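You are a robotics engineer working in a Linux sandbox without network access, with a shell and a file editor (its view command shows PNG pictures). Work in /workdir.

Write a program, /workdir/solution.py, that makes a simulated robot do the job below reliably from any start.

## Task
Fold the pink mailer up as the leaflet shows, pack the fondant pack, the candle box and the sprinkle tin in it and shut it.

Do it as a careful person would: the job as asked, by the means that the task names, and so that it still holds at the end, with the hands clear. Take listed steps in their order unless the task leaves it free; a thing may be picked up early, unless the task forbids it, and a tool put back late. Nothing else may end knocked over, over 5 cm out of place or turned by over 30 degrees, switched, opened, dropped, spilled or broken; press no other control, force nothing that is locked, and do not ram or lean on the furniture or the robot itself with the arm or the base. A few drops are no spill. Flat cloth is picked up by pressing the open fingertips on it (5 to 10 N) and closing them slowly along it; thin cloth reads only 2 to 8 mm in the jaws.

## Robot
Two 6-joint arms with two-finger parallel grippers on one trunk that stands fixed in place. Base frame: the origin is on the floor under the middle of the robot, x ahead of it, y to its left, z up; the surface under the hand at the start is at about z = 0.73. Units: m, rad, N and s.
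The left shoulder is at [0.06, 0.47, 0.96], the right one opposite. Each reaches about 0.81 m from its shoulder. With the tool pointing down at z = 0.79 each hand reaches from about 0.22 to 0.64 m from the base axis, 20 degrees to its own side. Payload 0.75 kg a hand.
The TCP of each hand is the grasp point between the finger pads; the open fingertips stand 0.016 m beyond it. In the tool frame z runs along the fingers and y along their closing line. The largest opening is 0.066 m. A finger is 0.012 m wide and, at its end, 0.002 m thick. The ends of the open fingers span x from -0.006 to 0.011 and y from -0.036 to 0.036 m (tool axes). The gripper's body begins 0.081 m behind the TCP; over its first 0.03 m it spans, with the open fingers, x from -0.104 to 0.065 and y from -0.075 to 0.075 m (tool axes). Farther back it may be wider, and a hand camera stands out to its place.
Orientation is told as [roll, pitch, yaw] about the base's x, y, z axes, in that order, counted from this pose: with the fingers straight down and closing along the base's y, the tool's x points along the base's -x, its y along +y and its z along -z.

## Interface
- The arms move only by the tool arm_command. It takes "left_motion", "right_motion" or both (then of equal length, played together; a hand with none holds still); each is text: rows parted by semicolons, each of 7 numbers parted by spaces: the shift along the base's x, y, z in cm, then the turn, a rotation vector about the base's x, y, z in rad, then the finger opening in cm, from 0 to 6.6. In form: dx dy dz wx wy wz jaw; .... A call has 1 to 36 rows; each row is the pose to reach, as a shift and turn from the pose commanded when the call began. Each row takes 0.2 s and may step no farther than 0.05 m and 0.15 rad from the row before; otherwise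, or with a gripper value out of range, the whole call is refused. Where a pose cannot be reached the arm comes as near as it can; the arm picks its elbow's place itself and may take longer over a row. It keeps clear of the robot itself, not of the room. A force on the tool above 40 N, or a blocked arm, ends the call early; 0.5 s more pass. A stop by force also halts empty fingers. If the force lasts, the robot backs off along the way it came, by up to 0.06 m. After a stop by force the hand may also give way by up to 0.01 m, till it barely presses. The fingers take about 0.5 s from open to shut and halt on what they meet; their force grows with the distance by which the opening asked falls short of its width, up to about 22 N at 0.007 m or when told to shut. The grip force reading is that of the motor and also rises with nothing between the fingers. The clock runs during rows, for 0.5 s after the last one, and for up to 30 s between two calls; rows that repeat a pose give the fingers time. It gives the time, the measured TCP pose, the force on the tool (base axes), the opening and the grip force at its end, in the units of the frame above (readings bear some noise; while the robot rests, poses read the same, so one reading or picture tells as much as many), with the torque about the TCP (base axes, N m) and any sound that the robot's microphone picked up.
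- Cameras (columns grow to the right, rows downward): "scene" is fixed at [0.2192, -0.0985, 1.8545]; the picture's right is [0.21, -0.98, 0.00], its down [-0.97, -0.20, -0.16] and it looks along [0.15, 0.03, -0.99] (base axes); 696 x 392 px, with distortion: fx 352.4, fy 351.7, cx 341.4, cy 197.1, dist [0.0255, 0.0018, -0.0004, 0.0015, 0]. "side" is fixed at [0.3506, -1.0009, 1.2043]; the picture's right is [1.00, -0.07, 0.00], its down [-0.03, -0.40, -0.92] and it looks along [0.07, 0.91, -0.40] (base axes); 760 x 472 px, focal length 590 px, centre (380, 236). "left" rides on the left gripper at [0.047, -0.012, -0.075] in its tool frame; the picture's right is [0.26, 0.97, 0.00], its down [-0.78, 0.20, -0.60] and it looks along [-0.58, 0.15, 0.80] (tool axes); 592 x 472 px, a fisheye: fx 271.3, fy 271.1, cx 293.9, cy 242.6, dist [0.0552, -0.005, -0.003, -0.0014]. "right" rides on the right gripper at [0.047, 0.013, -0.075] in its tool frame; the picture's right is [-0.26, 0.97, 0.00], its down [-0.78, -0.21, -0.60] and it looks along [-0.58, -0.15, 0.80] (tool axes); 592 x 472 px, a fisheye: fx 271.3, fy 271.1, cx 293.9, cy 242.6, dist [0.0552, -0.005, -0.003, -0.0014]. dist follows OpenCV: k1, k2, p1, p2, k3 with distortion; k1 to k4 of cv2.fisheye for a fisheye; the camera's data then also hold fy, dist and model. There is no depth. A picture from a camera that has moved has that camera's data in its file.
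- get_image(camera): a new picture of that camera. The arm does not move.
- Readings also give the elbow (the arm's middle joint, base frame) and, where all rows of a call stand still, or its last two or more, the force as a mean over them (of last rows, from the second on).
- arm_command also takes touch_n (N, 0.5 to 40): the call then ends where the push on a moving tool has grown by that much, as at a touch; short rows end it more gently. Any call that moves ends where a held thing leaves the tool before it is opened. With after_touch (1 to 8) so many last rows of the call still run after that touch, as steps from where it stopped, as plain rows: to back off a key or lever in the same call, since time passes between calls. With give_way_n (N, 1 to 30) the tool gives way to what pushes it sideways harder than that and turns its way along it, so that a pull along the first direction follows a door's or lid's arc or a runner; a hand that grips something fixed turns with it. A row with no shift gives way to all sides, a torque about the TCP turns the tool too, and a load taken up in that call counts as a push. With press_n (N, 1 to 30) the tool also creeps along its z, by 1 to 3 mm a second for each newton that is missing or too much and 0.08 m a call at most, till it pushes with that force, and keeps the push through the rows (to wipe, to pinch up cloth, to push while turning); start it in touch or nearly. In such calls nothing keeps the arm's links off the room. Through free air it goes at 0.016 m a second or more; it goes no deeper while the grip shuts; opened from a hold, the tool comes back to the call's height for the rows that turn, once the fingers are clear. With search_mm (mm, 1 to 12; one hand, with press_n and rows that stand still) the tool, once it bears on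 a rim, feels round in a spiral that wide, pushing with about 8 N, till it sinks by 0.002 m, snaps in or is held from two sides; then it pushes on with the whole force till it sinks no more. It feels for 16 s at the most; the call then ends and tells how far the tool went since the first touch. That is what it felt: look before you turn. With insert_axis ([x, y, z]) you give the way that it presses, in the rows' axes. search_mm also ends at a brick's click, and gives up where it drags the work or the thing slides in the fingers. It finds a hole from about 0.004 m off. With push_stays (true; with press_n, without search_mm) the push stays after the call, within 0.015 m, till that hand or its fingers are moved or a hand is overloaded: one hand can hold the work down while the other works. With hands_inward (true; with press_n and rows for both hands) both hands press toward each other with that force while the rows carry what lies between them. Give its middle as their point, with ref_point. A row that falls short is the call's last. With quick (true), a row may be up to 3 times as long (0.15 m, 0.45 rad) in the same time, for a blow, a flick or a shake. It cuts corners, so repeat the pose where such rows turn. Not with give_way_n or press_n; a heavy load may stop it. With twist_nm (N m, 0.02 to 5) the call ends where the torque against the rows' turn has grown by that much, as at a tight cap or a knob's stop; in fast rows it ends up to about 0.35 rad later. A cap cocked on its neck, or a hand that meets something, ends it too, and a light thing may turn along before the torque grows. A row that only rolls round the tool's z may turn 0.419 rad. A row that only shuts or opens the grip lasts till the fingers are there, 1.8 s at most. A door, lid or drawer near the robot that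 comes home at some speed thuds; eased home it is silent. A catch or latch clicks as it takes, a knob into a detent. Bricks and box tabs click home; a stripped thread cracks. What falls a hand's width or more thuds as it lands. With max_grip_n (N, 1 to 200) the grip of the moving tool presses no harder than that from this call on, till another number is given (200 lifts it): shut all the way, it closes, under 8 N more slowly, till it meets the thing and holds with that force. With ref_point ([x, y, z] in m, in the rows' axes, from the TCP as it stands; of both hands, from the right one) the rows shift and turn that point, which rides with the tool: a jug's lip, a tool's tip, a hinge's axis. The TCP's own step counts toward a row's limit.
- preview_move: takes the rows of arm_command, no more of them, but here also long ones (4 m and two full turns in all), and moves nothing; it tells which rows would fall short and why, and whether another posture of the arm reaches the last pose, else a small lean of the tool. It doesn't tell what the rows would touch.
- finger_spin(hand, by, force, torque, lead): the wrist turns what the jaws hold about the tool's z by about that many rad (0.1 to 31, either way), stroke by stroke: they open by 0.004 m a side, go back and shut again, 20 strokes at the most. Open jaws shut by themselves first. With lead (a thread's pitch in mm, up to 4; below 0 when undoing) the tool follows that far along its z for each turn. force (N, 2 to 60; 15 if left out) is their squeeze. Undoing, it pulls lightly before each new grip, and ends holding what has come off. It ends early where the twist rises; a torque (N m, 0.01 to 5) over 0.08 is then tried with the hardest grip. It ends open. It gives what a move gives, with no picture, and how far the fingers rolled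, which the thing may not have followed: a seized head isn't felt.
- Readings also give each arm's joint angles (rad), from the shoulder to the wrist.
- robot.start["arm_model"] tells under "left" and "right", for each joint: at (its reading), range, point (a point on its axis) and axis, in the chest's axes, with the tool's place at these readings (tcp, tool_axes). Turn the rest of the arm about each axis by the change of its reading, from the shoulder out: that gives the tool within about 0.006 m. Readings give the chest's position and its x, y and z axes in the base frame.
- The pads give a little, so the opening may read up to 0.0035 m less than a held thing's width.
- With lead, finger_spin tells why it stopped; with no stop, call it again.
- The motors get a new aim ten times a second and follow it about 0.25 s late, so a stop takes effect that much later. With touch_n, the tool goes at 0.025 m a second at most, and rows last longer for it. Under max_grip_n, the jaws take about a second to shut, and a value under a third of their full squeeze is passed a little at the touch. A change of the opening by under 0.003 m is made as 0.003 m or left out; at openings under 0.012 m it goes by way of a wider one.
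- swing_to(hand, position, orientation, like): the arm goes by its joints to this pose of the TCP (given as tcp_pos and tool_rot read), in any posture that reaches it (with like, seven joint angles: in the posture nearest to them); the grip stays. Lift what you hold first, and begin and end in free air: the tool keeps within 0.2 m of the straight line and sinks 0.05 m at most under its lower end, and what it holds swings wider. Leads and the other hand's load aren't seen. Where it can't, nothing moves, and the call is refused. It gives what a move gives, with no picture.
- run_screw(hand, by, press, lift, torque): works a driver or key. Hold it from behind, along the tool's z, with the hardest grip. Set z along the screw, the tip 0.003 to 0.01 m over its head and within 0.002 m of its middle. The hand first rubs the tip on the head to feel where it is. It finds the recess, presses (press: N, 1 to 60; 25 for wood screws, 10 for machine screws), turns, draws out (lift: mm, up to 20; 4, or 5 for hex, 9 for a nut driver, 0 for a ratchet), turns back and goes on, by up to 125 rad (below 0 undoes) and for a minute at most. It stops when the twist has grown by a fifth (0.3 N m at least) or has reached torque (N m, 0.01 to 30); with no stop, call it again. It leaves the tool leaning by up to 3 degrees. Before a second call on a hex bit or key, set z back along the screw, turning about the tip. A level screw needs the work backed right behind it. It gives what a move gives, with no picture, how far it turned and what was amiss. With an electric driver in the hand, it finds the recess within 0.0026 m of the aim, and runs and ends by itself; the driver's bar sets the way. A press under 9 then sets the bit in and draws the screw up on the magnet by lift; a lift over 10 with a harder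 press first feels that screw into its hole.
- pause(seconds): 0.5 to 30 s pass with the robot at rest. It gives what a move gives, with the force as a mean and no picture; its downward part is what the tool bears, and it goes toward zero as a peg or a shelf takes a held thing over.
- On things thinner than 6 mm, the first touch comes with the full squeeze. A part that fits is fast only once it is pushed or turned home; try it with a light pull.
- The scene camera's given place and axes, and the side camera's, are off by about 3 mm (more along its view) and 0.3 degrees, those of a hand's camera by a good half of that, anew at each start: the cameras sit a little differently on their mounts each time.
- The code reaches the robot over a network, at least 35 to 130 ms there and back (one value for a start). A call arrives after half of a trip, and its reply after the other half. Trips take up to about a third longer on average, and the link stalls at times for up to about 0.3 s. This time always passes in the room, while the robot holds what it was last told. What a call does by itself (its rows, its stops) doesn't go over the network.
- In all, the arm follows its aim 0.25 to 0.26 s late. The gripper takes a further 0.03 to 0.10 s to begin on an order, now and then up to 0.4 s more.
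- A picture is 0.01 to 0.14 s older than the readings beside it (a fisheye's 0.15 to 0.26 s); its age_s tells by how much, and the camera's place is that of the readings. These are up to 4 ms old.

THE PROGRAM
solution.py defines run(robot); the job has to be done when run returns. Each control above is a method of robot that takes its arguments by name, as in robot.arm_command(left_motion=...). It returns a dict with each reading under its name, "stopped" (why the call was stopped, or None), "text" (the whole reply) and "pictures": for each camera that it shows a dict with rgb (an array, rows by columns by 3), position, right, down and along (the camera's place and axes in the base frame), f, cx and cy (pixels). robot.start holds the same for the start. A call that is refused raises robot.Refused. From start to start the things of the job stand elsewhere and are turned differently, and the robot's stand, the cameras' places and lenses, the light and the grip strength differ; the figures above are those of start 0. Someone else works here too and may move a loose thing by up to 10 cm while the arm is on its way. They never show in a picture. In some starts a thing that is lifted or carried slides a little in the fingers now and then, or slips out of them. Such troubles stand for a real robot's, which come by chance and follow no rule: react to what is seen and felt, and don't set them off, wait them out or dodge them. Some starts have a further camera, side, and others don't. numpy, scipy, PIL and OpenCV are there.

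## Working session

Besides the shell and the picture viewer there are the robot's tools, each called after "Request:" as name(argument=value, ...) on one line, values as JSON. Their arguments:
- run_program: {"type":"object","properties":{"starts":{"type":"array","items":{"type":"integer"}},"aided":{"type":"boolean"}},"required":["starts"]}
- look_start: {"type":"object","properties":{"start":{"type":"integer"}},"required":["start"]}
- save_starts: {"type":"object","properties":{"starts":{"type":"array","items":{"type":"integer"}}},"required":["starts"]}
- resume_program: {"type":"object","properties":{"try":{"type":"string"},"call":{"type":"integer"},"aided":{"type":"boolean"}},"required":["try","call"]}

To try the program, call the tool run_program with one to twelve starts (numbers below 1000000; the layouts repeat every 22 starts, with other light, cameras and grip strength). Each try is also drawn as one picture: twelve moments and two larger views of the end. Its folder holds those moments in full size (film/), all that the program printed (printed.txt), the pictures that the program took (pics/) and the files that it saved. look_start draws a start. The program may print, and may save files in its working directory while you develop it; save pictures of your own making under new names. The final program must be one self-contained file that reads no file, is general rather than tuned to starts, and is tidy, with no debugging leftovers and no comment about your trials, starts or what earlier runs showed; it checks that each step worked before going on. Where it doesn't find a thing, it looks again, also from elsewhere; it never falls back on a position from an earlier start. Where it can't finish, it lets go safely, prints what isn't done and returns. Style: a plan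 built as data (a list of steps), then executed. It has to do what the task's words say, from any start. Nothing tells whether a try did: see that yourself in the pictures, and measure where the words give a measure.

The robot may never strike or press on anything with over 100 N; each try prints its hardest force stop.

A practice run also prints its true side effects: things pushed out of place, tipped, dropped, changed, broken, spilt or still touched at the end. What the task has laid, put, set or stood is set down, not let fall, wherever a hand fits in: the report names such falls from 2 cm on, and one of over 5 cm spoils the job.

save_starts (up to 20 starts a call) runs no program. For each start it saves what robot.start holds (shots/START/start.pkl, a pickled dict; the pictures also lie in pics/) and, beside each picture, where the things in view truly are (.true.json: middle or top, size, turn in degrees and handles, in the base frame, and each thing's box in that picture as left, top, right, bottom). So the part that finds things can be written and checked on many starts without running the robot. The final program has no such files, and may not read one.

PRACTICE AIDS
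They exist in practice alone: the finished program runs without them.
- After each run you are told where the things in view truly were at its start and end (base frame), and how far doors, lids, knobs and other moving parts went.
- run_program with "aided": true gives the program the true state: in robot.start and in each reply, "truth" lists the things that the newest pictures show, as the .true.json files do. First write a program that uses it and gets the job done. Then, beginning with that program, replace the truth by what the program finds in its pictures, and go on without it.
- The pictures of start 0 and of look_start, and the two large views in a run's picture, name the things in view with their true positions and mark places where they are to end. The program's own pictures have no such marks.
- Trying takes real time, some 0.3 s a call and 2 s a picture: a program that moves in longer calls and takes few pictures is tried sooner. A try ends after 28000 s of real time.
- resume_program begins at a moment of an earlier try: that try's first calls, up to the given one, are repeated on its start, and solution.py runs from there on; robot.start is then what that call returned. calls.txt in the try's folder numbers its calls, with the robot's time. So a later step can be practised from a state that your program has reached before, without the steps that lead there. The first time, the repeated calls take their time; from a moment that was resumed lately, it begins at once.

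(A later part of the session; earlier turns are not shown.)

View /workdir/v/m0.png

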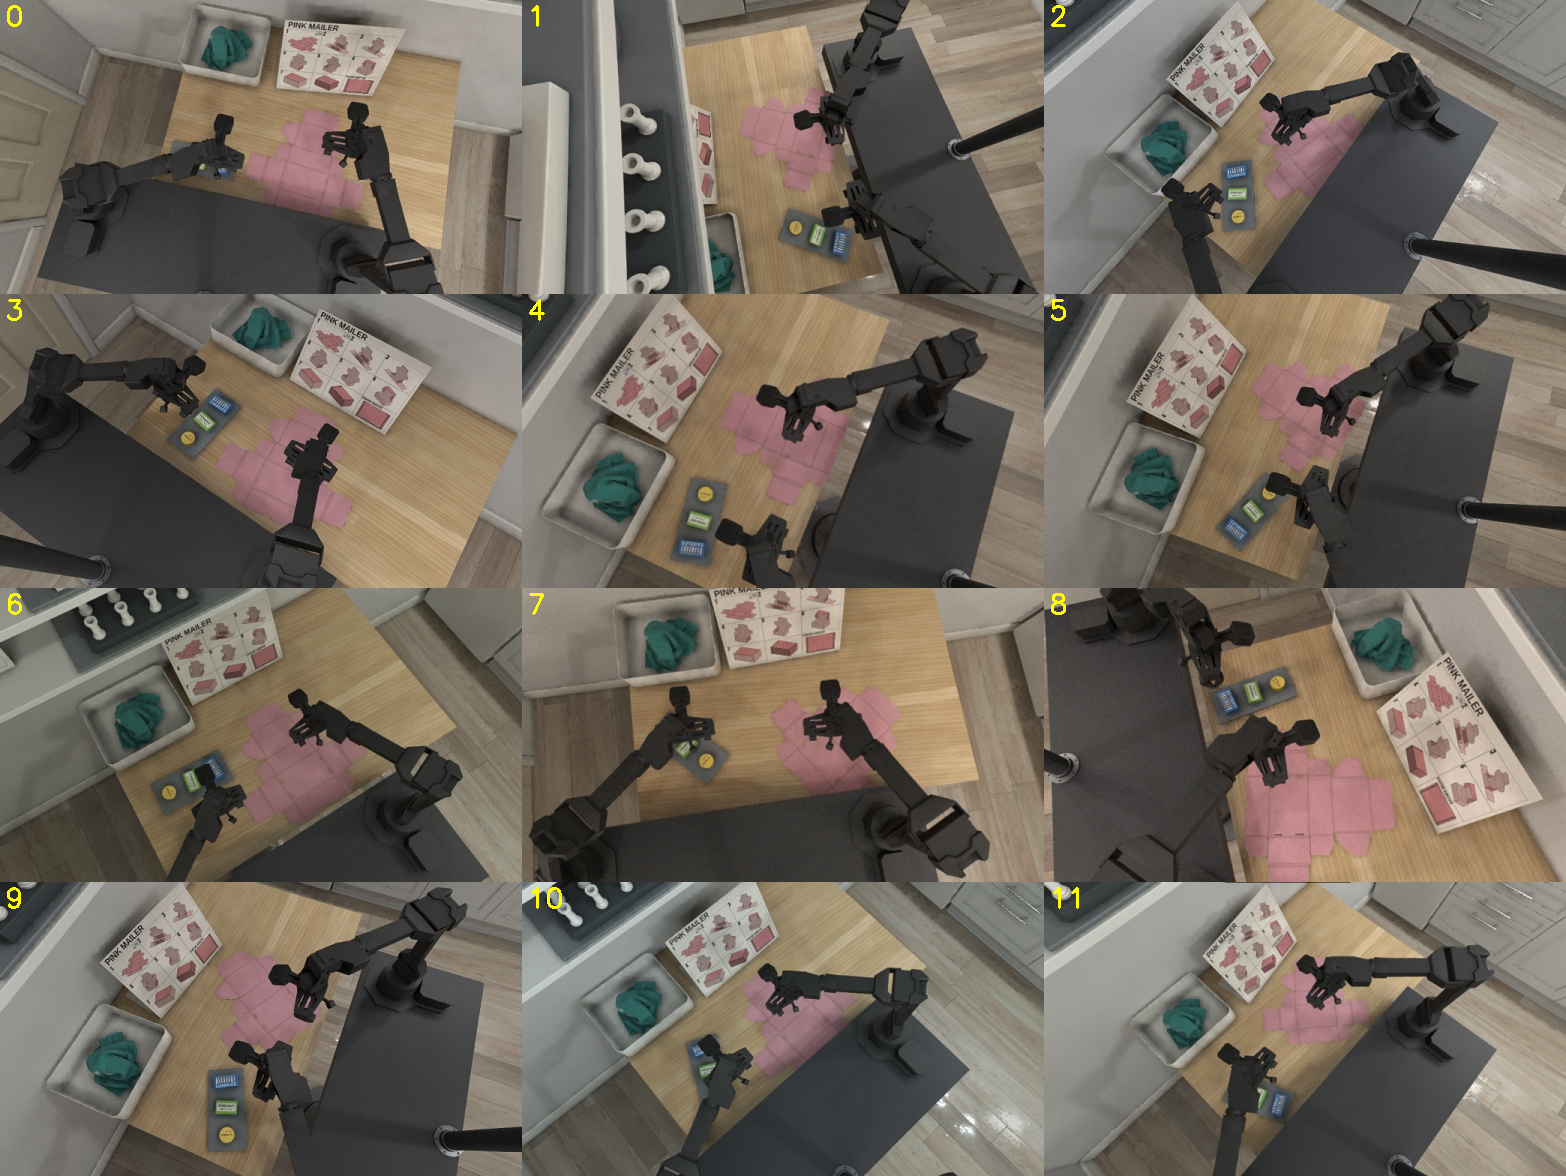

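View /workdir/v/m1.png

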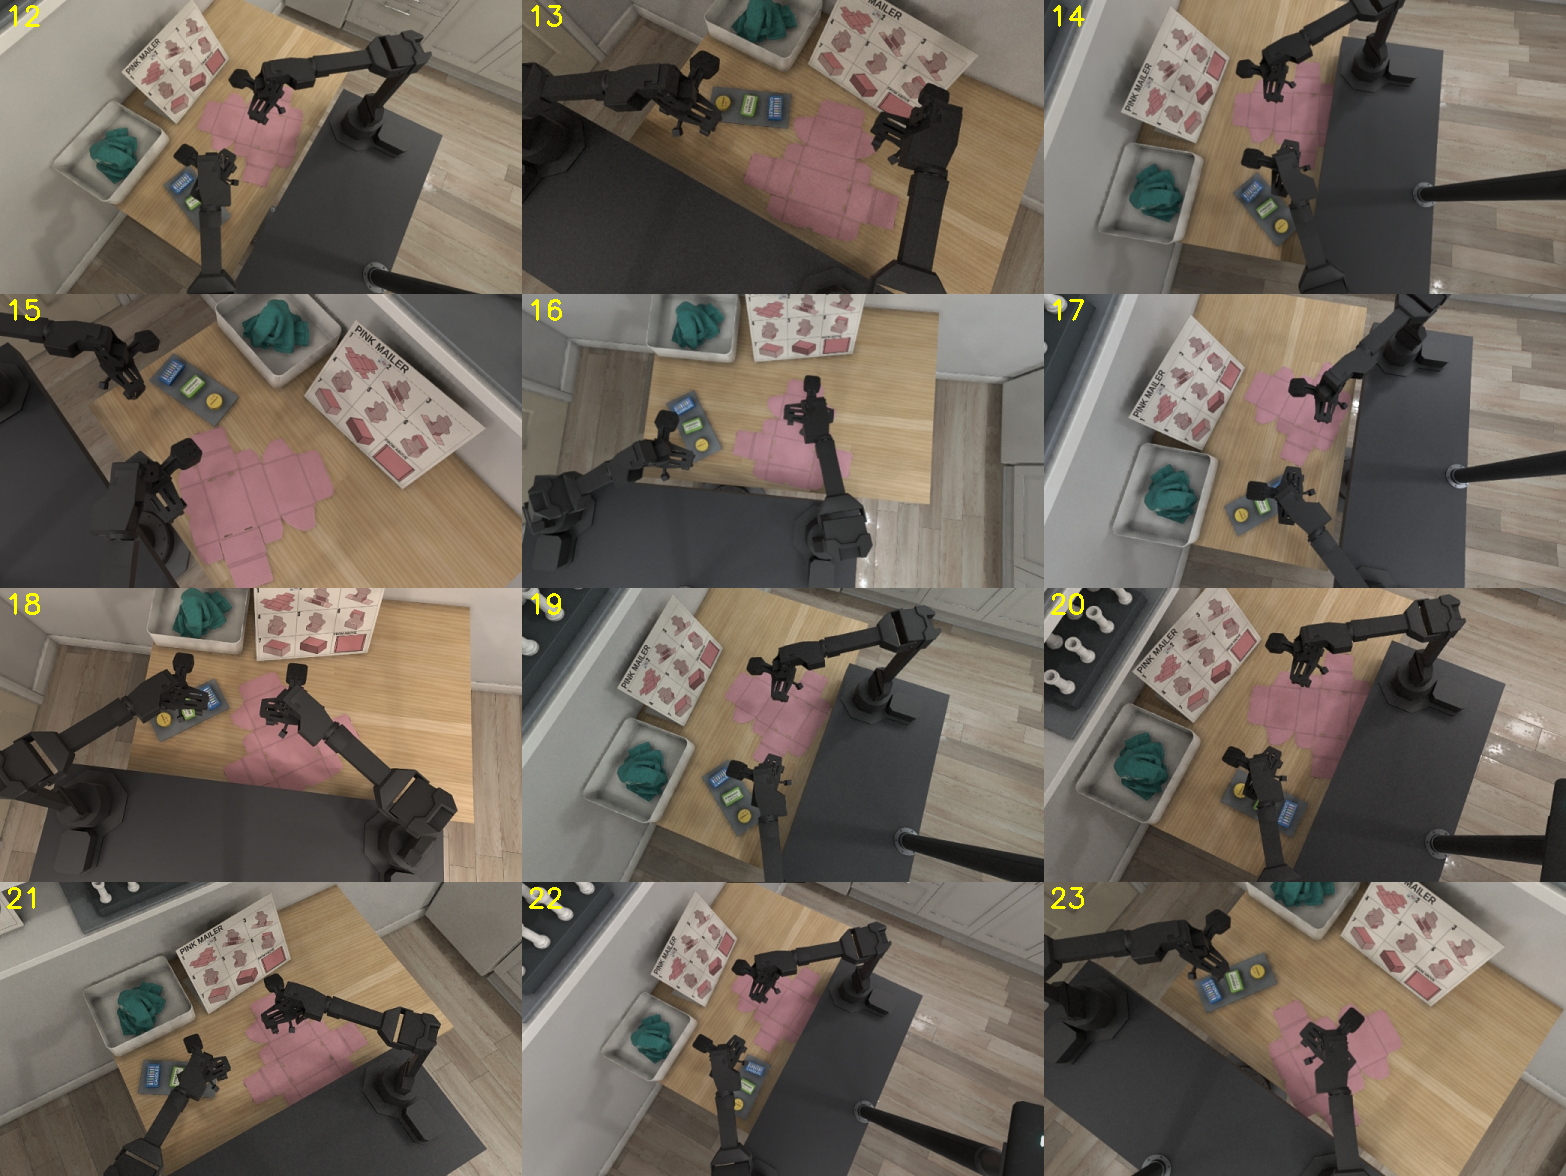

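```bash
cd /workdir; python3 -c "
import cv2, numpy as np, os
ims=[]
for s in range(12):
    im=cv2.imread(f'shots/{s}/pics/000_side.png')
    im=cv2.resize(im,(507,315),interpolation=cv2.INTER_AREA)
    cv2.putText(im,str(s),(5,25),0,0.9,(0,255,255),2)
    ims.append(im)
rows=[np.hstack(ims[i*3:i*3+3]) for i in range(4)]
cv2.imwrite(f'v/m0.png',np.vstack(rows))
"
python3 - <<'E'
import json,numpy as np
seen={}
for s in range(24):
    T={}
    for c in ['scene','side','left','right']:
        d=json.load(open('shots/%d/pics/000_%s.true.json'%(s,c)))
        for t in d['things']: T[t['name']]=t
    m=T['pink mailer']; c=np.array(m['centre']); a=np.radians(m['yaw']+90)
    R=np.array([[np.cos(a),np.sin(a),0],[-np.sin(a),np.cos(a),0],[0,0,1]])
    for n,t in T.items():
        if 'pivot' in t:
            h=t.get('handles',[[np.nan]*3])[0]
            seen.setdefault(n,[]).append(np.r_[R@(np.array(t['centre'])-c),R@(np.array(t['pivot'])-c),R@np.array(t['axis']),R@(np.array(h)-c),t['shut_open']])
        elif n.startswith('pink mailer ') : seen.setdefault(n,[]).append(np.r_[R@(np.array(t['top'])-c),t['size']])
    if s==0: print([n for n in T])
np.set_printoptions(precision=4,suppress=True,linewidth=200)
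for n,v in seen.items():
    print(n[12:].ljust(18),len(v),np.mean(v,0))
E
```

```text
['pink mailer', 'fondant pack', 'pink mailer inside', 'candle box', 'sprinkle tin', 'pink mailer back wall', 'pink mailer left inner wall', 'goods board', 'pink mailer right back ear', 'pink mailer lid', 'pink mailer left wall top', 'pink mailer right lid wing', 'pink mailer right outer wall', 'pink mailer left back ear', 'pink mailer left outer wall', 'pink mailer right wall top']
inside             24 [ 0.0039 -0.      0.002   0.142   0.091 ]
back wall          24 [ 0.0957  0.0002  0.      0.0589  0.0001  0.      0.0033 -1.0001  0.         nan     nan     nan 90.      0.    ]
left inner wall    21 [-0.0002  0.2092  0.     -0.0002  0.1731  0.      1.0005  0.0031  0.     -0.0004  0.2373  0.     90.      0.    ]
right back ear     20 [ 0.0943 -0.1163  0.      0.0963 -0.0897  0.     -1.0005 -0.0031  0.      0.0905 -0.1368  0.     90.      0.    ]
lid                16 [ 0.1897  0.0003  0.      0.1321  0.0002  0.      0.0023 -1.0005  0.         nan     nan     nan 90.      0.    ]
left wall top      22 [-0.0002  0.1701  0.     -0.0003  0.1663  0.      1.0004  0.0035  0.         nan     nan     nan 90.      0.    ]
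right lid wing     7 [ 0.1893 -0.1091  0.      0.1879 -0.0818  0.     -0.9996 -0.0035  0.      0.2007 -0.1378  0.     90.      0.    ]
right outer wall   21 [ 0.0003 -0.13    0.      0.0002 -0.0932  0.     -0.9999 -0.0038  0.         nan     nan     nan 90.      0.    ]
left back ear      23 [ 0.094   0.1165  0.      0.0962  0.0901  0.      1.0001  0.003   0.      0.09    0.137   0.     90.      0.    ]
left outer wall    23 [-0.0003  0.13    0.     -0.0001  0.0932  0.      1.0001  0.003   0.         nan     nan     nan 90.      0.    ]
right wall top     9 [ 0.0003 -0.1699  0.      0.0005 -0.1664  0.     -0.9993 -0.0053  0.         nan     nan     nan 90.      0.    ]
left front ear     17 [-0.0944  0.1162  0.     -0.0964  0.0897  0.      1.0003  0.004   0.     -0.0904  0.1367  0.     90.      0.    ]
front wall         22 [-0.0951 -0.0003  0.     -0.059  -0.0001  0.     -0.0034  0.9999  0.         nan     nan     nan 90.      0.    ]
right front ear    9 [-0.094  -0.1168  0.     -0.0961 -0.0903  0.     -0.9994 -0.0058  0.     -0.0898 -0.1371  0.     90.      0.    ]
left lid wing      11 [ 0.1895  0.1094  0.      0.1879  0.0822  0.      0.9999  0.      0.      0.2007  0.1379  0.0001 90.      0.    ]
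right inner wall   2 [ 0.0008 -0.2093  0.      0.001  -0.1729  0.     -0.9993 -0.0089  0.      0.0013 -0.2378  0.     90.      0.    ]
tuck flap          1 [ 0.2797 -0.0018  0.      0.2465 -0.0012  0.     -0.0059 -0.9961  0.      0.3048 -0.0011  0.     90.      0.    ]
```

View /workdir/v/m0.png

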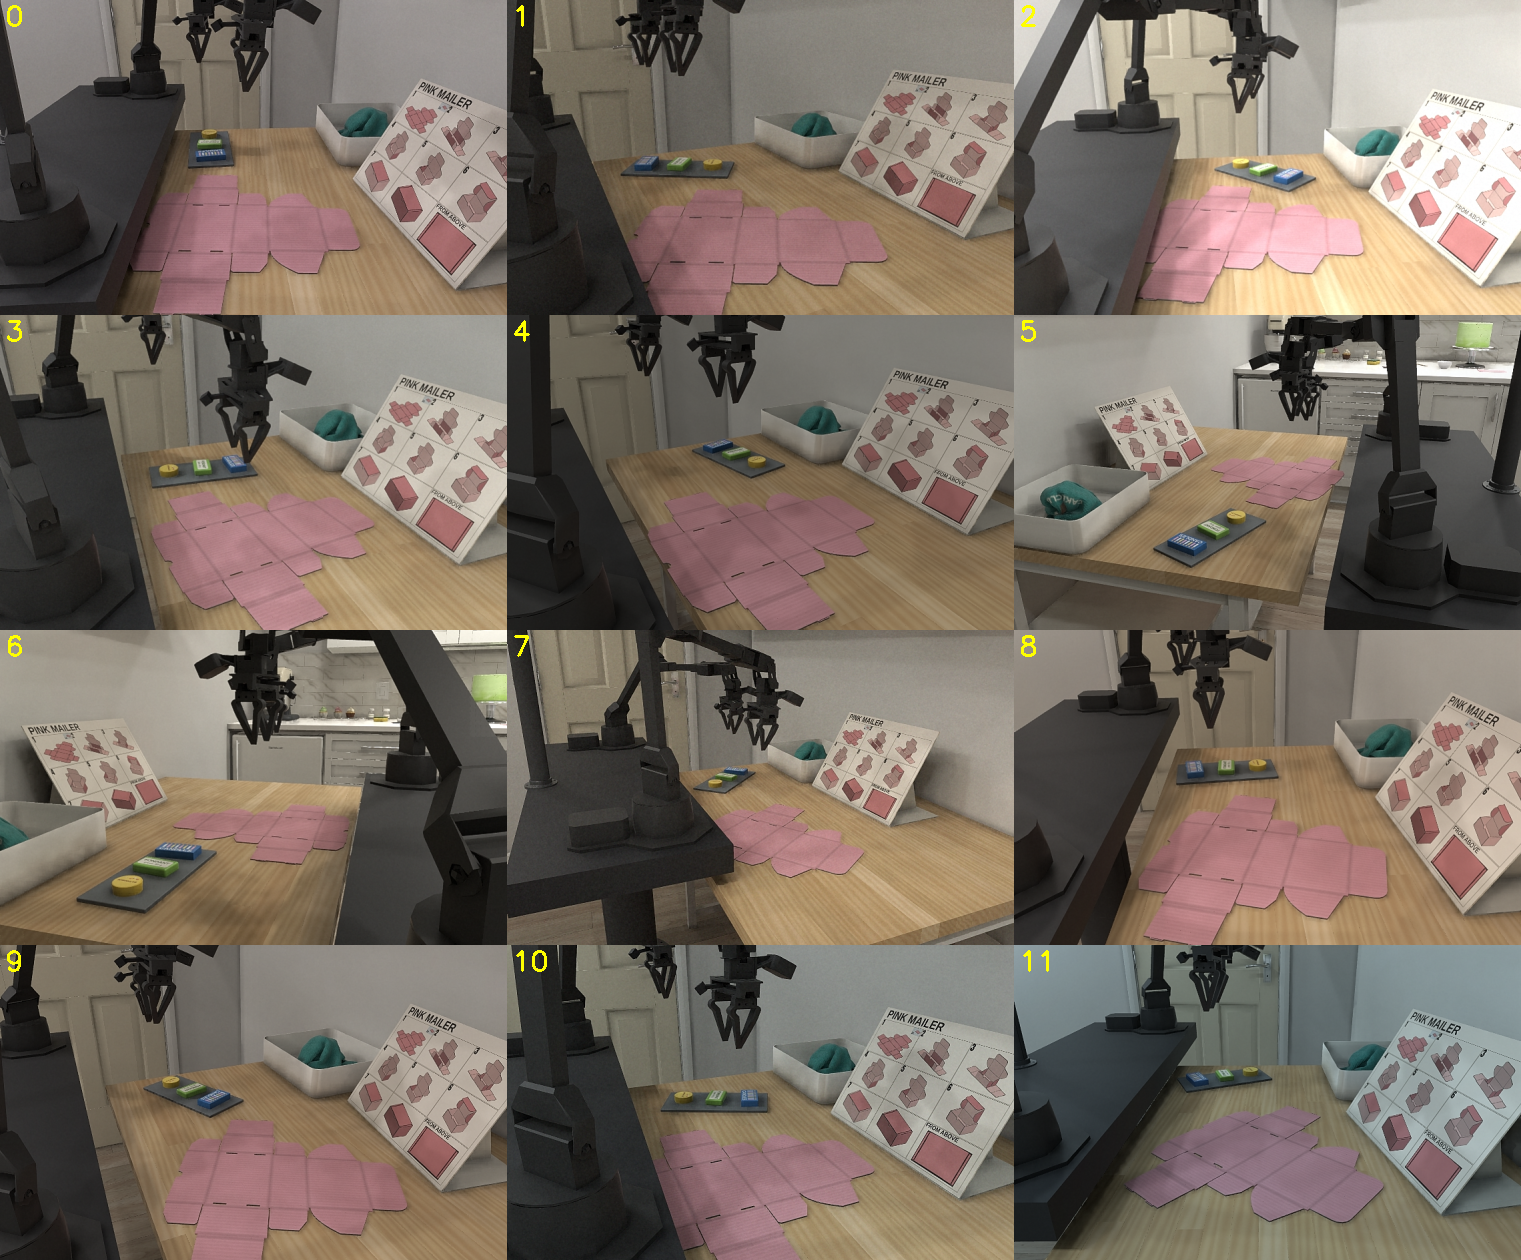

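```bash
cd /workdir; cat > lib0.py <<'E'
import numpy as np, cv2, math
from scipy.spatial.transform import Rotation as Rot
R0=np.diag([-1.,1,-1])
def rpy2R(r): return Rot.from_euler('xyz',r).as_matrix()@R0
class Arm:
    def __init__(s,robot,name):
        s.r=robot; s.n=name
        s.p=np.array(robot.start[name+'_tcp_pos']); s.R=rpy2R(robot.start[name+'_tool_rot']); s.j=6.6
    def go(s,p,R=None,jaw=None,v=0.04,w=0.14,hold=1,**kw):
        p=np.array(p,float); R=s.R if R is None else R; jaw=s.j if jaw is None else jaw
        rv=Rot.from_matrix(R@s.R.T).as_rotvec(); d=p-s.p
        n=max(1,math.ceil(np.linalg.norm(d)/v),math.ceil(np.linalg.norm(rv)/w))
        rows=[np.r_[d*100*k/n,rv*k/n,jaw] for k in range(1,n+1)]
        rows+=[rows[-1]]*hold
        t=';'.join(' '.join('%.4f'%x for x in r) for r in rows)
        o=s.r.arm_command(**{s.n+'_motion':t},**kw)
        s.p,s.R,s.j=p,R,jaw
        print(s.n,'cmd',p.round(4),'got',o[s.n+'_tcp_pos'],o[s.n+'_tool_rot'],o[s.n+'_ft_force'],o['stopped'],list(o['pictures']))
        return o
E
cat lib0.py > solution.py; cat >> solution.py <<'E'
def run(robot):
    R=Arm(robot,'right'); L=Arm(robot,'left')
    print([k for k in dir(robot) if not k.startswith('_')])
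    o=L.go([0.3,0.3,1.04]); print(o['text'])
    o=R.go([0.52,-0.25,0.95],rpy2R([0,-0.35,0]));robot.get_image(camera='right')
    o=R.go([0.56,-0.19,0.90],rpy2R([0,-0.35,0]));robot.get_image(camera='right')
    o=R.go([0.56,-0.31,0.90],rpy2R([0,-0.35,0]));robot.get_image(camera='right')
    o=R.go([0.56,-0.31,0.83],rpy2R([0,-0.35,0]));robot.get_image(camera='right')
    o=R.go([0.56,-0.19,0.83],rpy2R([0,-0.35,0]));robot.get_image(camera='right')
    o=R.go([0.36,-0.29,0.95],rpy2R([0,0.5,0]));robot.get_image(camera='right')
    o=R.go([0.3,-0.29,0.85],rpy2R([0,0.5,0]));o=robot.get_image(camera='right')
    print(o['text']); print(o.keys()); 
    for t in o['truth']: print(t)
    R.go([0.36,-0.29,0.95],rpy2R([0,0.0,0]))
    R.go([0.3,-0.65,1.0]); robot.get_image(camera='scene'); robot.get_image(camera='side')
E
```

```text
(no output)
```

Request:
run_program(starts=[0], aided=true)

```text
start 0: the program ran to its end; ended at 18 s after 19 calls; force stops 0; side effects: none; picture: runs/003_start0/film.png
truly, at the start (base frame, m): pink mailer middle [0.299, -0.285, 0.731], turned -95.0 degrees; fondant pack middle [0.292, 0.153, 0.746], turned 178.0 degrees; pink mailer inside top [0.303, -0.286, 0.733], turned -95.0 degrees; candle box middle [0.297, 0.063, 0.746], turned -173.0 degrees; sprinkle tin middle [0.287, 0.243, 0.746], turned -177.0 degrees; pink mailer back wall middle [0.395, -0.293, 0.731], turned to -0.0 degrees (shut 90.0, open 0.0); pink mailer left inner wall middle [0.317, -0.077, 0.731], turned to 0.0 degrees (shut 90.0, open 0.0); goods board middle [0.292, 0.153, 0.734], turned -177.0 degrees; pink mailer right back ear middle [0.383, -0.409, 0.731], turned to 0.0 degrees (shut 90.0, open 0.0); pink mailer lid middle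 [0.488, -0.301, 0.731], turned to -0.0 degrees (shut 90.0, open 0.0); pink mailer left wall top middle [0.314, -0.116, 0.731], turned to 0.0 degrees (shut 90.0, open 0.0); pink mailer right lid wing middle [0.479, -0.41, 0.731], turned to 0.0 degrees (shut 90.0, open 0.0); pink mailer right outer wall middle [0.288, -0.415, 0.731], turned to -0.0 degrees (shut 90.0, open 0.0); pink mailer left back ear middle [0.403, -0.177, 0.731], turned to 0.0 degrees (shut 90.0, open 0.0); pink mailer left outer wall middle [0.31, -0.156, 0.731], turned to -0.0 degrees (shut 90.0, open 0.0); pink mailer right wall top middle [0.285, -0.455, 0.731], turned to 0.0 degrees (shut 90.0, open 0.0)
truly, at the end (base frame, m): pink mailer middle [0.299, -0.285, 0.731], turned -95.0 degrees; fondant pack middle [0.292, 0.153, 0.746], turned 178.0 degrees; pink mailer inside top [0.303, -0.286, 0.733], turned -95.0 degrees; candle box middle [0.297, 0.063, 0.746], turned -173.0 degrees; sprinkle tin middle [0.287, 0.243, 0.746], turned -177.0 degrees; pink mailer right inner wall middle [0.281, -0.494, 0.731], turned to 0.0 degrees (shut 90.0, open 0.0); pink mailer right wall top middle [0.285, -0.455, 0.731], turned to 0.0 degrees (shut 90.0, open 0.0); goods board middle [0.292, 0.153, 0.734], turned -177.0 degrees; pink mailer right outer wall middle [0.288, -0.415, 0.731], turned to -0.0 degrees (shut 90.0, open 0.0); pink mailer right back ear middle [0.383, -0.409, 0.731], turned to 0.0 degrees (shut 90.0, open 0.0); pink mailer right front ear middle [0.196, -0.393, 0.731], turned to -0.0 degrees (shut 90.0, open 0.0); pink mailer right lid wing middle [0.479, -0.41, 0.731], turned to 0.0 degrees (shut 90.0, open 0.0); pink mailer back wall middle [0.395, -0.293, 0.731], turned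 to -0.0 degrees (shut 90.0, open 0.0)
truly, parts that move: pink mailer back wall turns from 90 (shut) to 0 (open) degrees: -0 at the start, -0 to -0 on the way, -0 at the end; pink mailer left inner wall turns from 90 (shut) to 0 (open) degrees: 0 at the start, 0 to 0 on the way, 0 at the end; pink mailer right back ear turns from 90 (shut) to 0 (open) degrees: 0 at the start, 0 to 0 on the way, 0 at the end; pink mailer lid turns from 90 (shut) to 0 (open) degrees: -0 at the start, -0 to -0 on the way, -0 at the end; pink mailer left wall top turns from 90 (shut) to 0 (open) degrees: 0 at the start, 0 to 0 on the way, 0 at the end; pink mailer right lid wing turns from 90 (shut) to 0 (open) degrees: 0 at the start, 0 to 0 on the way, 0 at the end; pink mailer right outer wall turns from 90 (shut) to 0 (open) degrees: -0 at the start, -0 to -0 on the way, -0 at the end; pink mailer left back ear turns from 90 (shut) to 0 (open) degrees: 0 at the start, 0 to 0 on the way, 0 at the end
 0.05, 0.017], 'yaw': -177.0, 'tilt': 0, 'foot_top_z': [0.738, 0.755]}
{'name': 'pink mailer back wall', 'centre': [0.395, -0.293, 0.731], 'moves': 'turns', 'axis': [-0.08, -1.0, 0.0], 'pivot': [0.358, -0.29, 0.731], 'now': -0.0, 'shut_open': [90.0, 0.0]}
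{'name': 'pink mailer front wall', 'centre': [0.204, -0.277, 0.731], 'moves': 'turns', 'axis': [0.08, 1.0, 0.0], 'pivot': [0.24, -0.28, 0.731], 'now': 0.0, 'shut_open': [90.0, 0.0]}
{'name': 'pink mailer right outer wall', 'centre': [0.288, -0.415, 0.731], 'moves': 'turns', 'axis': [-1.0, 0.08, 0.0], 'pivot': [0.291, -0.378, 0.731], 'now': -0.0, 'shut_open': [90.0, 0.0]}
{'name': 'pink mailer left outer wall', 'centre': [0.31, -0.156, 0.731], 'moves': 'turns', 'axis': [1.0, -0.08, 0.0], 'pivot': [0.307, -0.192, 0.731], 'now': -0.0, 'shut_open': [90.0, 0.0]}
{'name': 'pink mailer right back ear', 'centre': [0.383, -0.409, 0.731], 'handles': [[0.378, -0.429, 0.731]], 'moves': 'turns', 'axis': [-1.0, 0.08, 0.0], 'pivot': [0.387, -0.383, 0.731], 'now': 0.0, 'shut_open': [90.0, 0.0]}
{'name': 'pink mailer right front ear', 'centre': [0.196, -0.393, 0.731], 'handles': [[0.198, -0.414, 0.731]], 'moves': 'turns', 'axis': [-1.0, 0.08, 0.0], 'pivot': [0.196, -0.367, 0.731], 'now': -0.0, 'shut_open': [90.0, 0.0]}
{'name': 'pink mailer left back ear', 'centre': [0.403, -0.177, 0.731], 'handles': [[0.401, -0.157, 0.731]], 'moves': 'turns', 'axis': [1.0, -0.08, 0.0], 'pivot': [0.403, -0.204, 0.731], 'now': 0.0, 'shut_open': [90.0, 0.0]}
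{'name': 'pink mailer left front ear', 'centre': [0.215, -0.161, 0.731], 'handles': [[0.221, -0.141, 0.731]], 'moves': 'turns', 'axis': [1.0, -0.08, 0.0], 'pivot': [0.211, -0.188, 0.731], 'now': -0.0, 'shut_open': [90.0, 0.0]}
{'name': 'pink mailer right wall top', 'centre': [0.285, -0.455, 0.731], 'moves': 'turns', 'axis': [-1.0, 0.08, 0.0], 'pivot': [0.285, -0.451, 0.731], 'now': 0.0, 'shut_open': [90.0, 0.0]}
{'name': 'pink mailer left wall top', 'centre': [0.314, -0.116, 0.731], 'moves': 'turns', 'axis': [1.0, -0.08, 0.0], 'pivot': [0.313, -0.12, 0.731], 'now': 0.0, 'shut_open': [90.0, 0.0]}
{'name': 'pink mailer lid', 'centre': [0.488, -0.301, 0.731], 'moves': 'turns', 'axis': [-0.08, -1.0, 0.0], 'pivot': [0.431, -0.296, 0.731], 'now': -0.0, 'shut_open': [90.0, 0.0]}
right cmd [ 0.36 -0.29  0.95] got [0.3573, -0.2926, 0.944] [-0.012, 0.019, -0.003] [0.1, 0.0, -4.8] None []
right cmd [ 0.3  -0.65  1.  ] got [0.2966, -0.6468, 0.9999] [0.019, -0.002, -0.002] [-5.6, 5.8, -3.4] None []
```

```bash
cd /workdir; ls runs/003_start0 runs/003_start0/*/; head -c 3500 runs/003_start0/printed.txt; cat runs/003_start0/calls.txt | cut -c1-200 | head -8; cd runs/003_start0/pics; python3 -c "
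import cv2,glob,numpy as np
f=sorted(glob.glob('*right.png'))
print(f)
ims=[cv2.imread(x) for x in f if not x.startswith('000')]
ims=[cv2.rotate(i,cv2.ROTATE_180) for i in ims]
cv2.imwrite('/workdir/v/a.png',np.vstack([np.hstack(ims[1:4]),np.hstack(ims[4:7])]))
"
```

```text
runs/003_start0:
calls.txt
film
film.png
pics
printed.txt
solution.py

runs/003_start0/film/:
00_0s.png
01_0s.png
02_5s.png
03_5s.png
04_12s.png
05_12s.png
06_18s.png
07_18s.png
08_18s.png
09_18s.png
10_18s.png
11_18s.png

runs/003_start0/pics/:
000_left.json
000_left.png
000_right.json
000_right.png
000_scene.json
000_scene.png
000_side.json
000_side.png
003_right.json
003_right.png
006_right.json
006_right.png
008_right.json
008_right.png
010_right.json
010_right.png
012_right.json
012_right.png
015_right.json
015_right.png
017_right.json
017_right.png
021_scene.json
021_scene.png
022_side.json
022_side.png
['Refused', 'start']
left cmd [0.3  0.3  1.04] got [0.2994, 0.2979, 1.0445] [0.009, 0.015, -0.006] [7.8, -6.6, 3.8] None []
time_s: 2.2
left_tcp_pos: [0.2994, 0.2979, 1.0445]
left_tool_rot: [0.009, 0.015, -0.006]
left_ft_force: [7.8, -6.6, 3.8]
left_wrist_torque: [0.05, 0.14, 0.12]
left_finger_gap: 0.066
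left_finger_force: 0.1
left_joint angles: [0.621, -0.199, 0.0, 1.841, 0.002, 1.517, 0.616]
left_elbow: [0.059, 0.47, 1.2662]
right_tcp_pos: [0.3859, -0.3189, 1.0575]
right_tool_rot: [-0.005, 0.019, 0.003]
right_ft_force: [-2.3, -0.2, -1.8]
right_wrist_torque: [-0.02, -0.12, -0.05]
right_finger_gap: 0.066
right_finger_force: 0.0
right_joint angles: [0.433, 0.012, 0.0, 1.566, 0.003, 1.583, 0.428]
right_elbow: [0.117, -0.444, 1.2592]
left joints allow a turn about the tool's z of: [3.665, -2.443]
chest position: [-0.0001, -0.0, 0.96]
chest axes: [[1.0, 0.0, 0.0], [0.0, 1.0, 0.0], [0.0, 0.0, 1.0]]
right cmd [ 0.52 -0.25  0.95] got [0.5167, -0.2526, 0.9471] [-0.004, -0.343, 0.0] [-9.5, -6.6, -1.6] None []
right cmd [ 0.56 -0.19  0.9 ] got [0.5567, -0.1928, 0.896] [-0.002, -0.346, 0.002] [-11.9, -8.4, -0.6] None []
right cmd [ 0.56 -0.31  0.9 ] got [0.5578, -0.3105, 0.8883] [-0.002, -0.332, -0.007] [12.8, 5.4, -2.3] None []
right cmd [ 0.56 -0.31  0.83] got [0.559, -0.3091, 0.8321] [0.007, -0.356, 0.0] [0.8, 0.2, 3.8] None []
right cmd [ 0.56 -0.19  0.83] got [0.555, -0.1932, 0.8265] [-0.003, -0.346, 0.005] [-10.8, -7.4, 1.2] None []
right cmd [ 0.36 -0.29  0.95] got [0.3605, -0.2876, 0.946] [-0.005, 0.503, -0.005] [9.7, 5.3, -1.2] None []
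right cmd [ 0.3  -0.29  0.85] got [0.3008, -0.2921, 0.8531] [0.0, 0.491, -0.012] [2.8, 1.8, 1.8] None []
taken
dict_keys(['stopped', 'text', 'taken', 'truth', 'pictures'])
{'name': 'pink mailer', 'centre': [0.299, -0.285, 0.731], 'size': [0.186, 0.118, 0.003], 'yaw': -95.0, 'tilt': 0, 'foot_top_z': [0.73, 0.733]}
{'name': 'fondant pack', 'centre': [0.292, 0.153, 0.746], 'size': [0.075, 0.046, 0.017], 'yaw': 178.0, 'tilt': 0, 'foot_top_z': [0.738, 0.755]}
{'name': 'pink mailer inside', 'top': [0.303, -0.286, 0.733], 'size': [0.142, 0.091], 'yaw': -95.0}
{'name': 'candle box', 'centre': [0.297, 0.063, 0.746], 'size': [0.085, 0.045, 0.017], 'yaw': -173.0, 'tilt': 0, 'foot_top_z': [0.738, 0.755]}
{'name': 'sprinkle tin', 'centre': [0.287, 0.243, 0.746], 'size': [0.05, 0.05, 0.017], 'yaw': -177.0, 'tilt': 0, 'foot_top_z': [0.738, 0.755]}
{'name': 'pink mailer back wall', 'centre': [0.395, -0.293, 0.731], 'moves': 'turns', 'axis': [-0.08, -1.0, 0.0], 'pivot': [0.358, -0.29, 0.731], 'now': -0.0, 'shut_open': [90.0, 0.0]}
{'name': 'pink mailer front wall', 'centre': [0.204, -0.277, 0.731], 'moves': 'turns', 'axis': [0.08, 1.0, 0.0], 'pivot': [0.24, -0.28, 0.731], 'now': 0.0, 'shut_open': [90.0, 0.0]}
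{'name': 'pink mailer right outer wall', 'centre': [0.288, -0.415, 0.731], 'moves': 'turns', 'axis': [-1.0, 0.08, 0.0], 'pivot': [0.291, -0.378, 0.731], 'now': -0.0, 'shut_open': [90.0, 0.0]}
{'name': 'pink mailer left outer wall', 'centre': [0.31, -0.156, 0.731], 'moves': 'turns', 'axis': [1.0, -0.08, 0.0], 'pivot': [0.307, -0.192, 0.731], 'now': -0.0, 'shut_open': [90.0, 0.0]}
{'name': 'pink mailer right back ear', 'centre': [0.383, -0.409, 0.731], 'handles': [[0.378, -0.429, 0.731]], 'moves': 'turns', 'axis': [-1.0, 0.08, 0.0], 'pivot': [0.387, -0.383, 0.731], 'now': 0.0, 'shut_open': [90.0, 0.0]}
{'name': 'pink mailer right front ear', 'centre': [0.196, -0.393, 0.731], 'handles': [[0.198, -0.414, 0.731]], 'moves': 1 2.2 s arm_command
2 4.0 s arm_command
3 4.0 s get_image
4 5.5 s arm_command
5 5.5 s get_image
6 6.9 s arm_command
7 7.0 s get_image
8 8.2 s arm_command
['000_right.png', '003_right.png', '006_right.png', '008_right.png', '010_right.png', '012_right.png', '015_right.png', '017_right.png']
```

View /workdir/v/a.png

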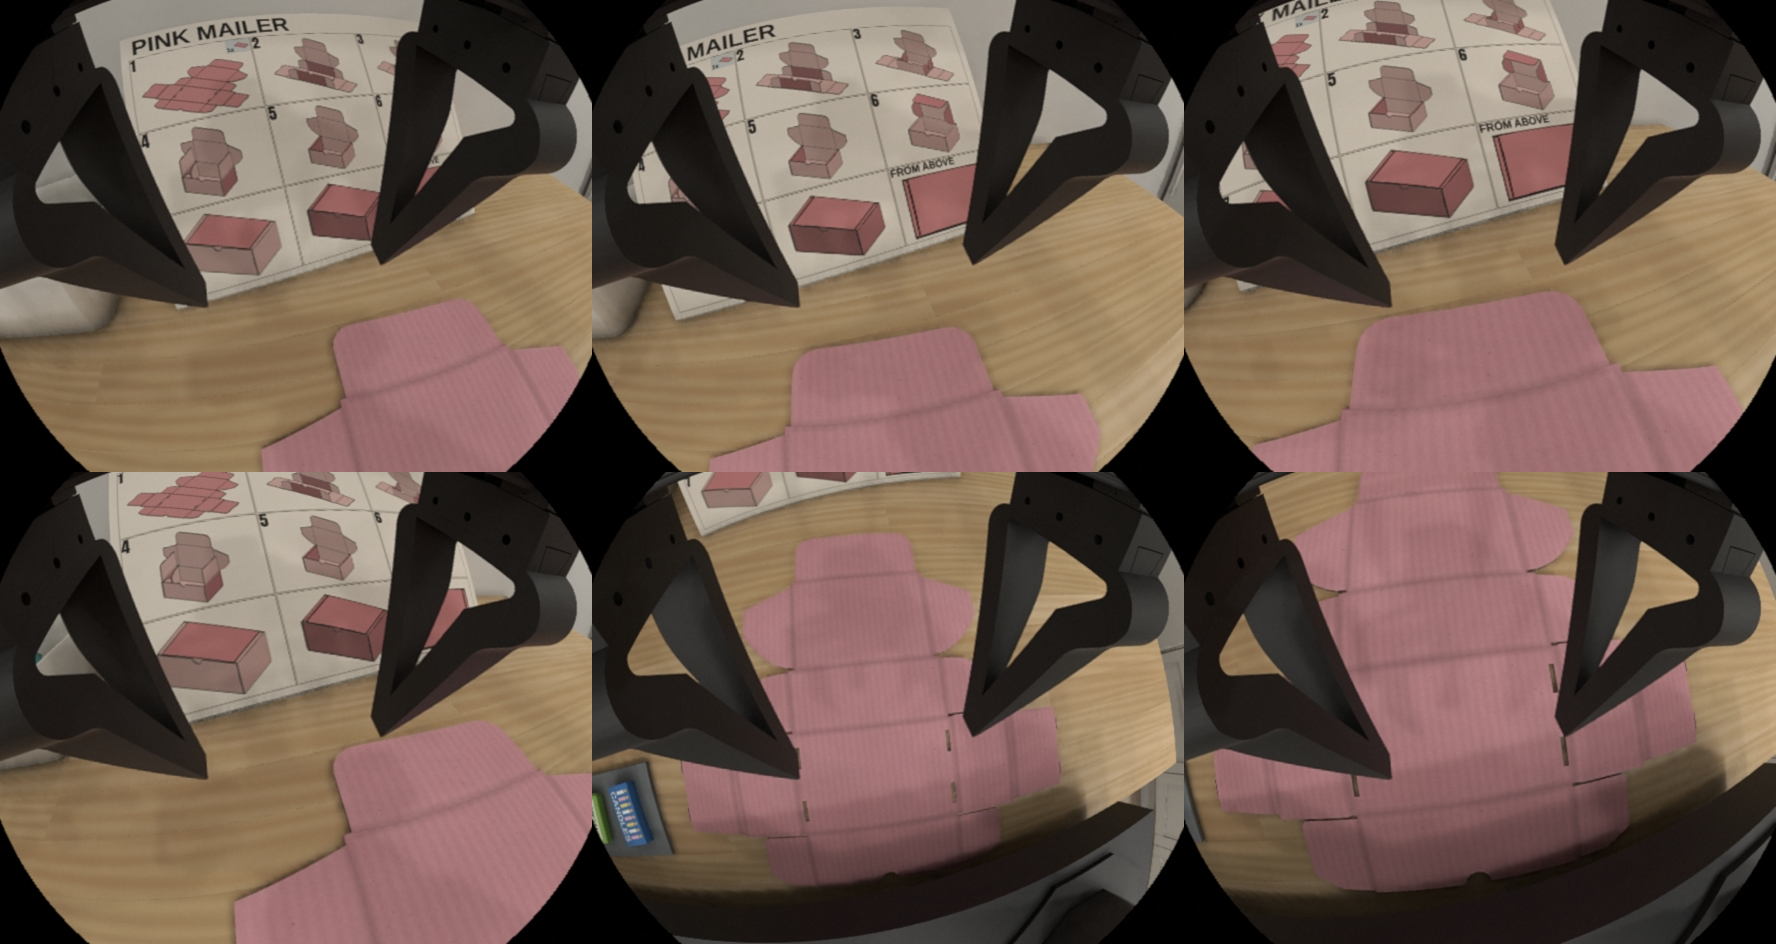

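```bash
cd /workdir/runs/003_start0/pics; python3 -c "
import cv2,glob,numpy as np
def cr(f,x,y,r=60):
    i=cv2.rotate(cv2.imread(f),cv2.ROTATE_180)
    i=cv2.copyMakeBorder(i,100,100,100,100,0)[y+100-r:y+100+r,x+100-r:x+100+r]
    i=cv2.resize(i,(420,420),interpolation=cv2.INTER_CUBIC)
    return np.clip(i*1.5,0,255).astype(np.uint8)
a=[cr('006_right.png',200,85),cr('008_right.png',210,70,52),cr('008_right.png',322,58,52),cr('012_right.png',195,97,48)]
b=[cr('010_right.png',215,100,48),cr('010_right.png',342,82,48),cr('012_right.png',215,185,64),cr('010_right.png',236,185,62)]
cv2.imwrite('/workdir/v/a.png',np.vstack([np.hstack(a),np.hstack(b)]))
"
```

```text
(no output)
```

View /workdir/v/a.png

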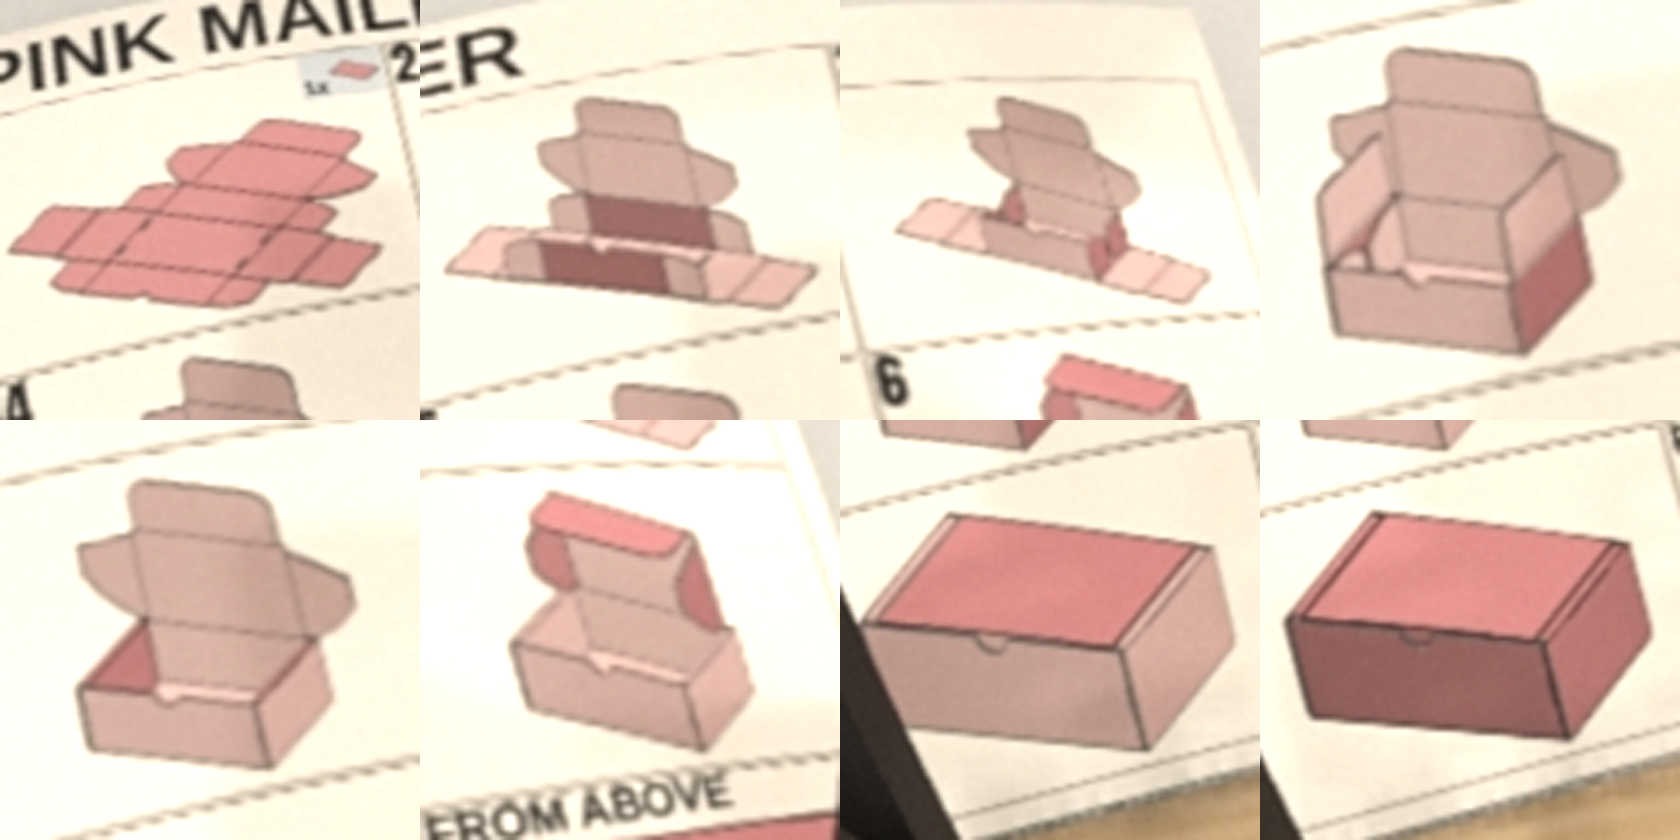

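View /workdir/runs/003_start0/film.png

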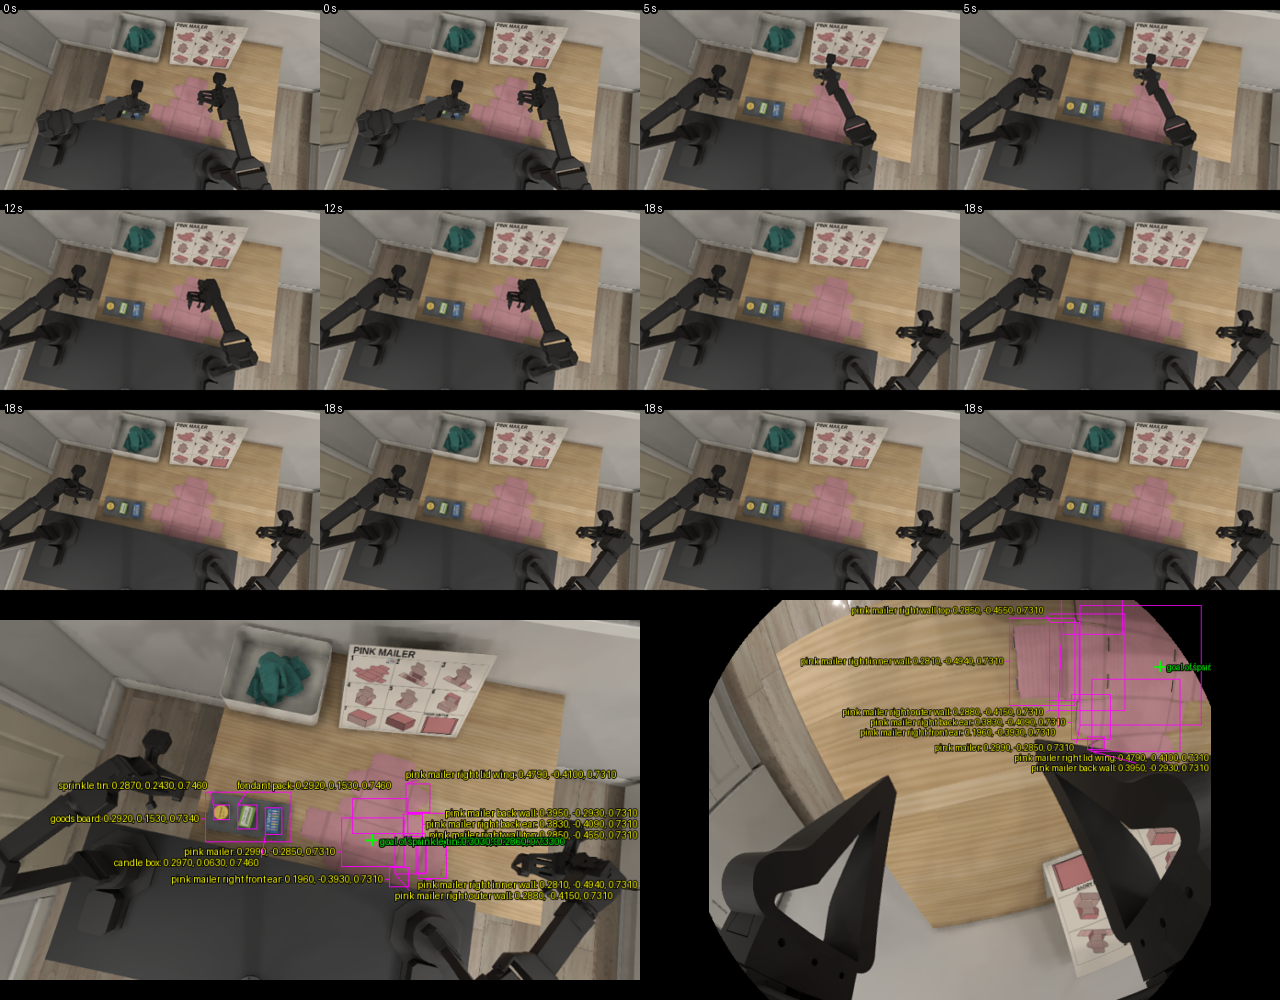

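```bash
cd /workdir
cat lib0.py > solution.py; cat >> solution.py <<'E'
def run(robot):
    R=Arm(robot,'right'); L=Arm(robot,'left')
    o=L.go([0.3,0.4,1.04])
    o=R.go([0.37,-0.6,0.95],rpy2R([0,0,0]));robot.get_image(camera='side')
    o=R.go([0.37,-0.6,0.95],rpy2R([0,0,1.57]));robot.get_image(camera='side')
    o=R.go([0.37,-0.6,0.95],jaw=0,hold=4);robot.get_image(camera='side');robot.get_image(camera='right')
    o=R.go([0.37,-0.6,0.95],rpy2R([0,0,-1.57]));robot.get_image(camera='side')
    o=R.go([0.37,-0.6,0.95],rpy2R([0,0,0]),jaw=6.6)
    o=R.go([0.36,-0.29,0.95],rpy2R([0,0.6,0]));robot.get_image(camera='right')
    o=R.go([0.42,-0.29,0.88],rpy2R([0,0.6,0]));robot.get_image(camera='right')
    o=R.go([0.3,-0.42,0.83],rpy2R([0,0.4,0]));robot.get_image(camera='right')
    o=R.go([0.3,-0.15,0.83],rpy2R([0,0.4,0]));robot.get_image(camera='right')
    o=R.go([0.42,-0.15,0.83],rpy2R([0,0.4,0]));robot.get_image(camera='right')
    o=R.go([0.42,-0.42,0.83],rpy2R([0,0.4,0]));robot.get_image(camera='right')
    o=R.go([0.35,-0.25,0.8],rpy2R([0,0.,0]))
    for x in (0.3,0.27,0.25,0.23,0.2):
        print(x,robot.preview_move(right_motion='%f 0 -5 0 0 0 6.6'%((x-0.35)*100))['text'])
E
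```

```text
(no output)
```

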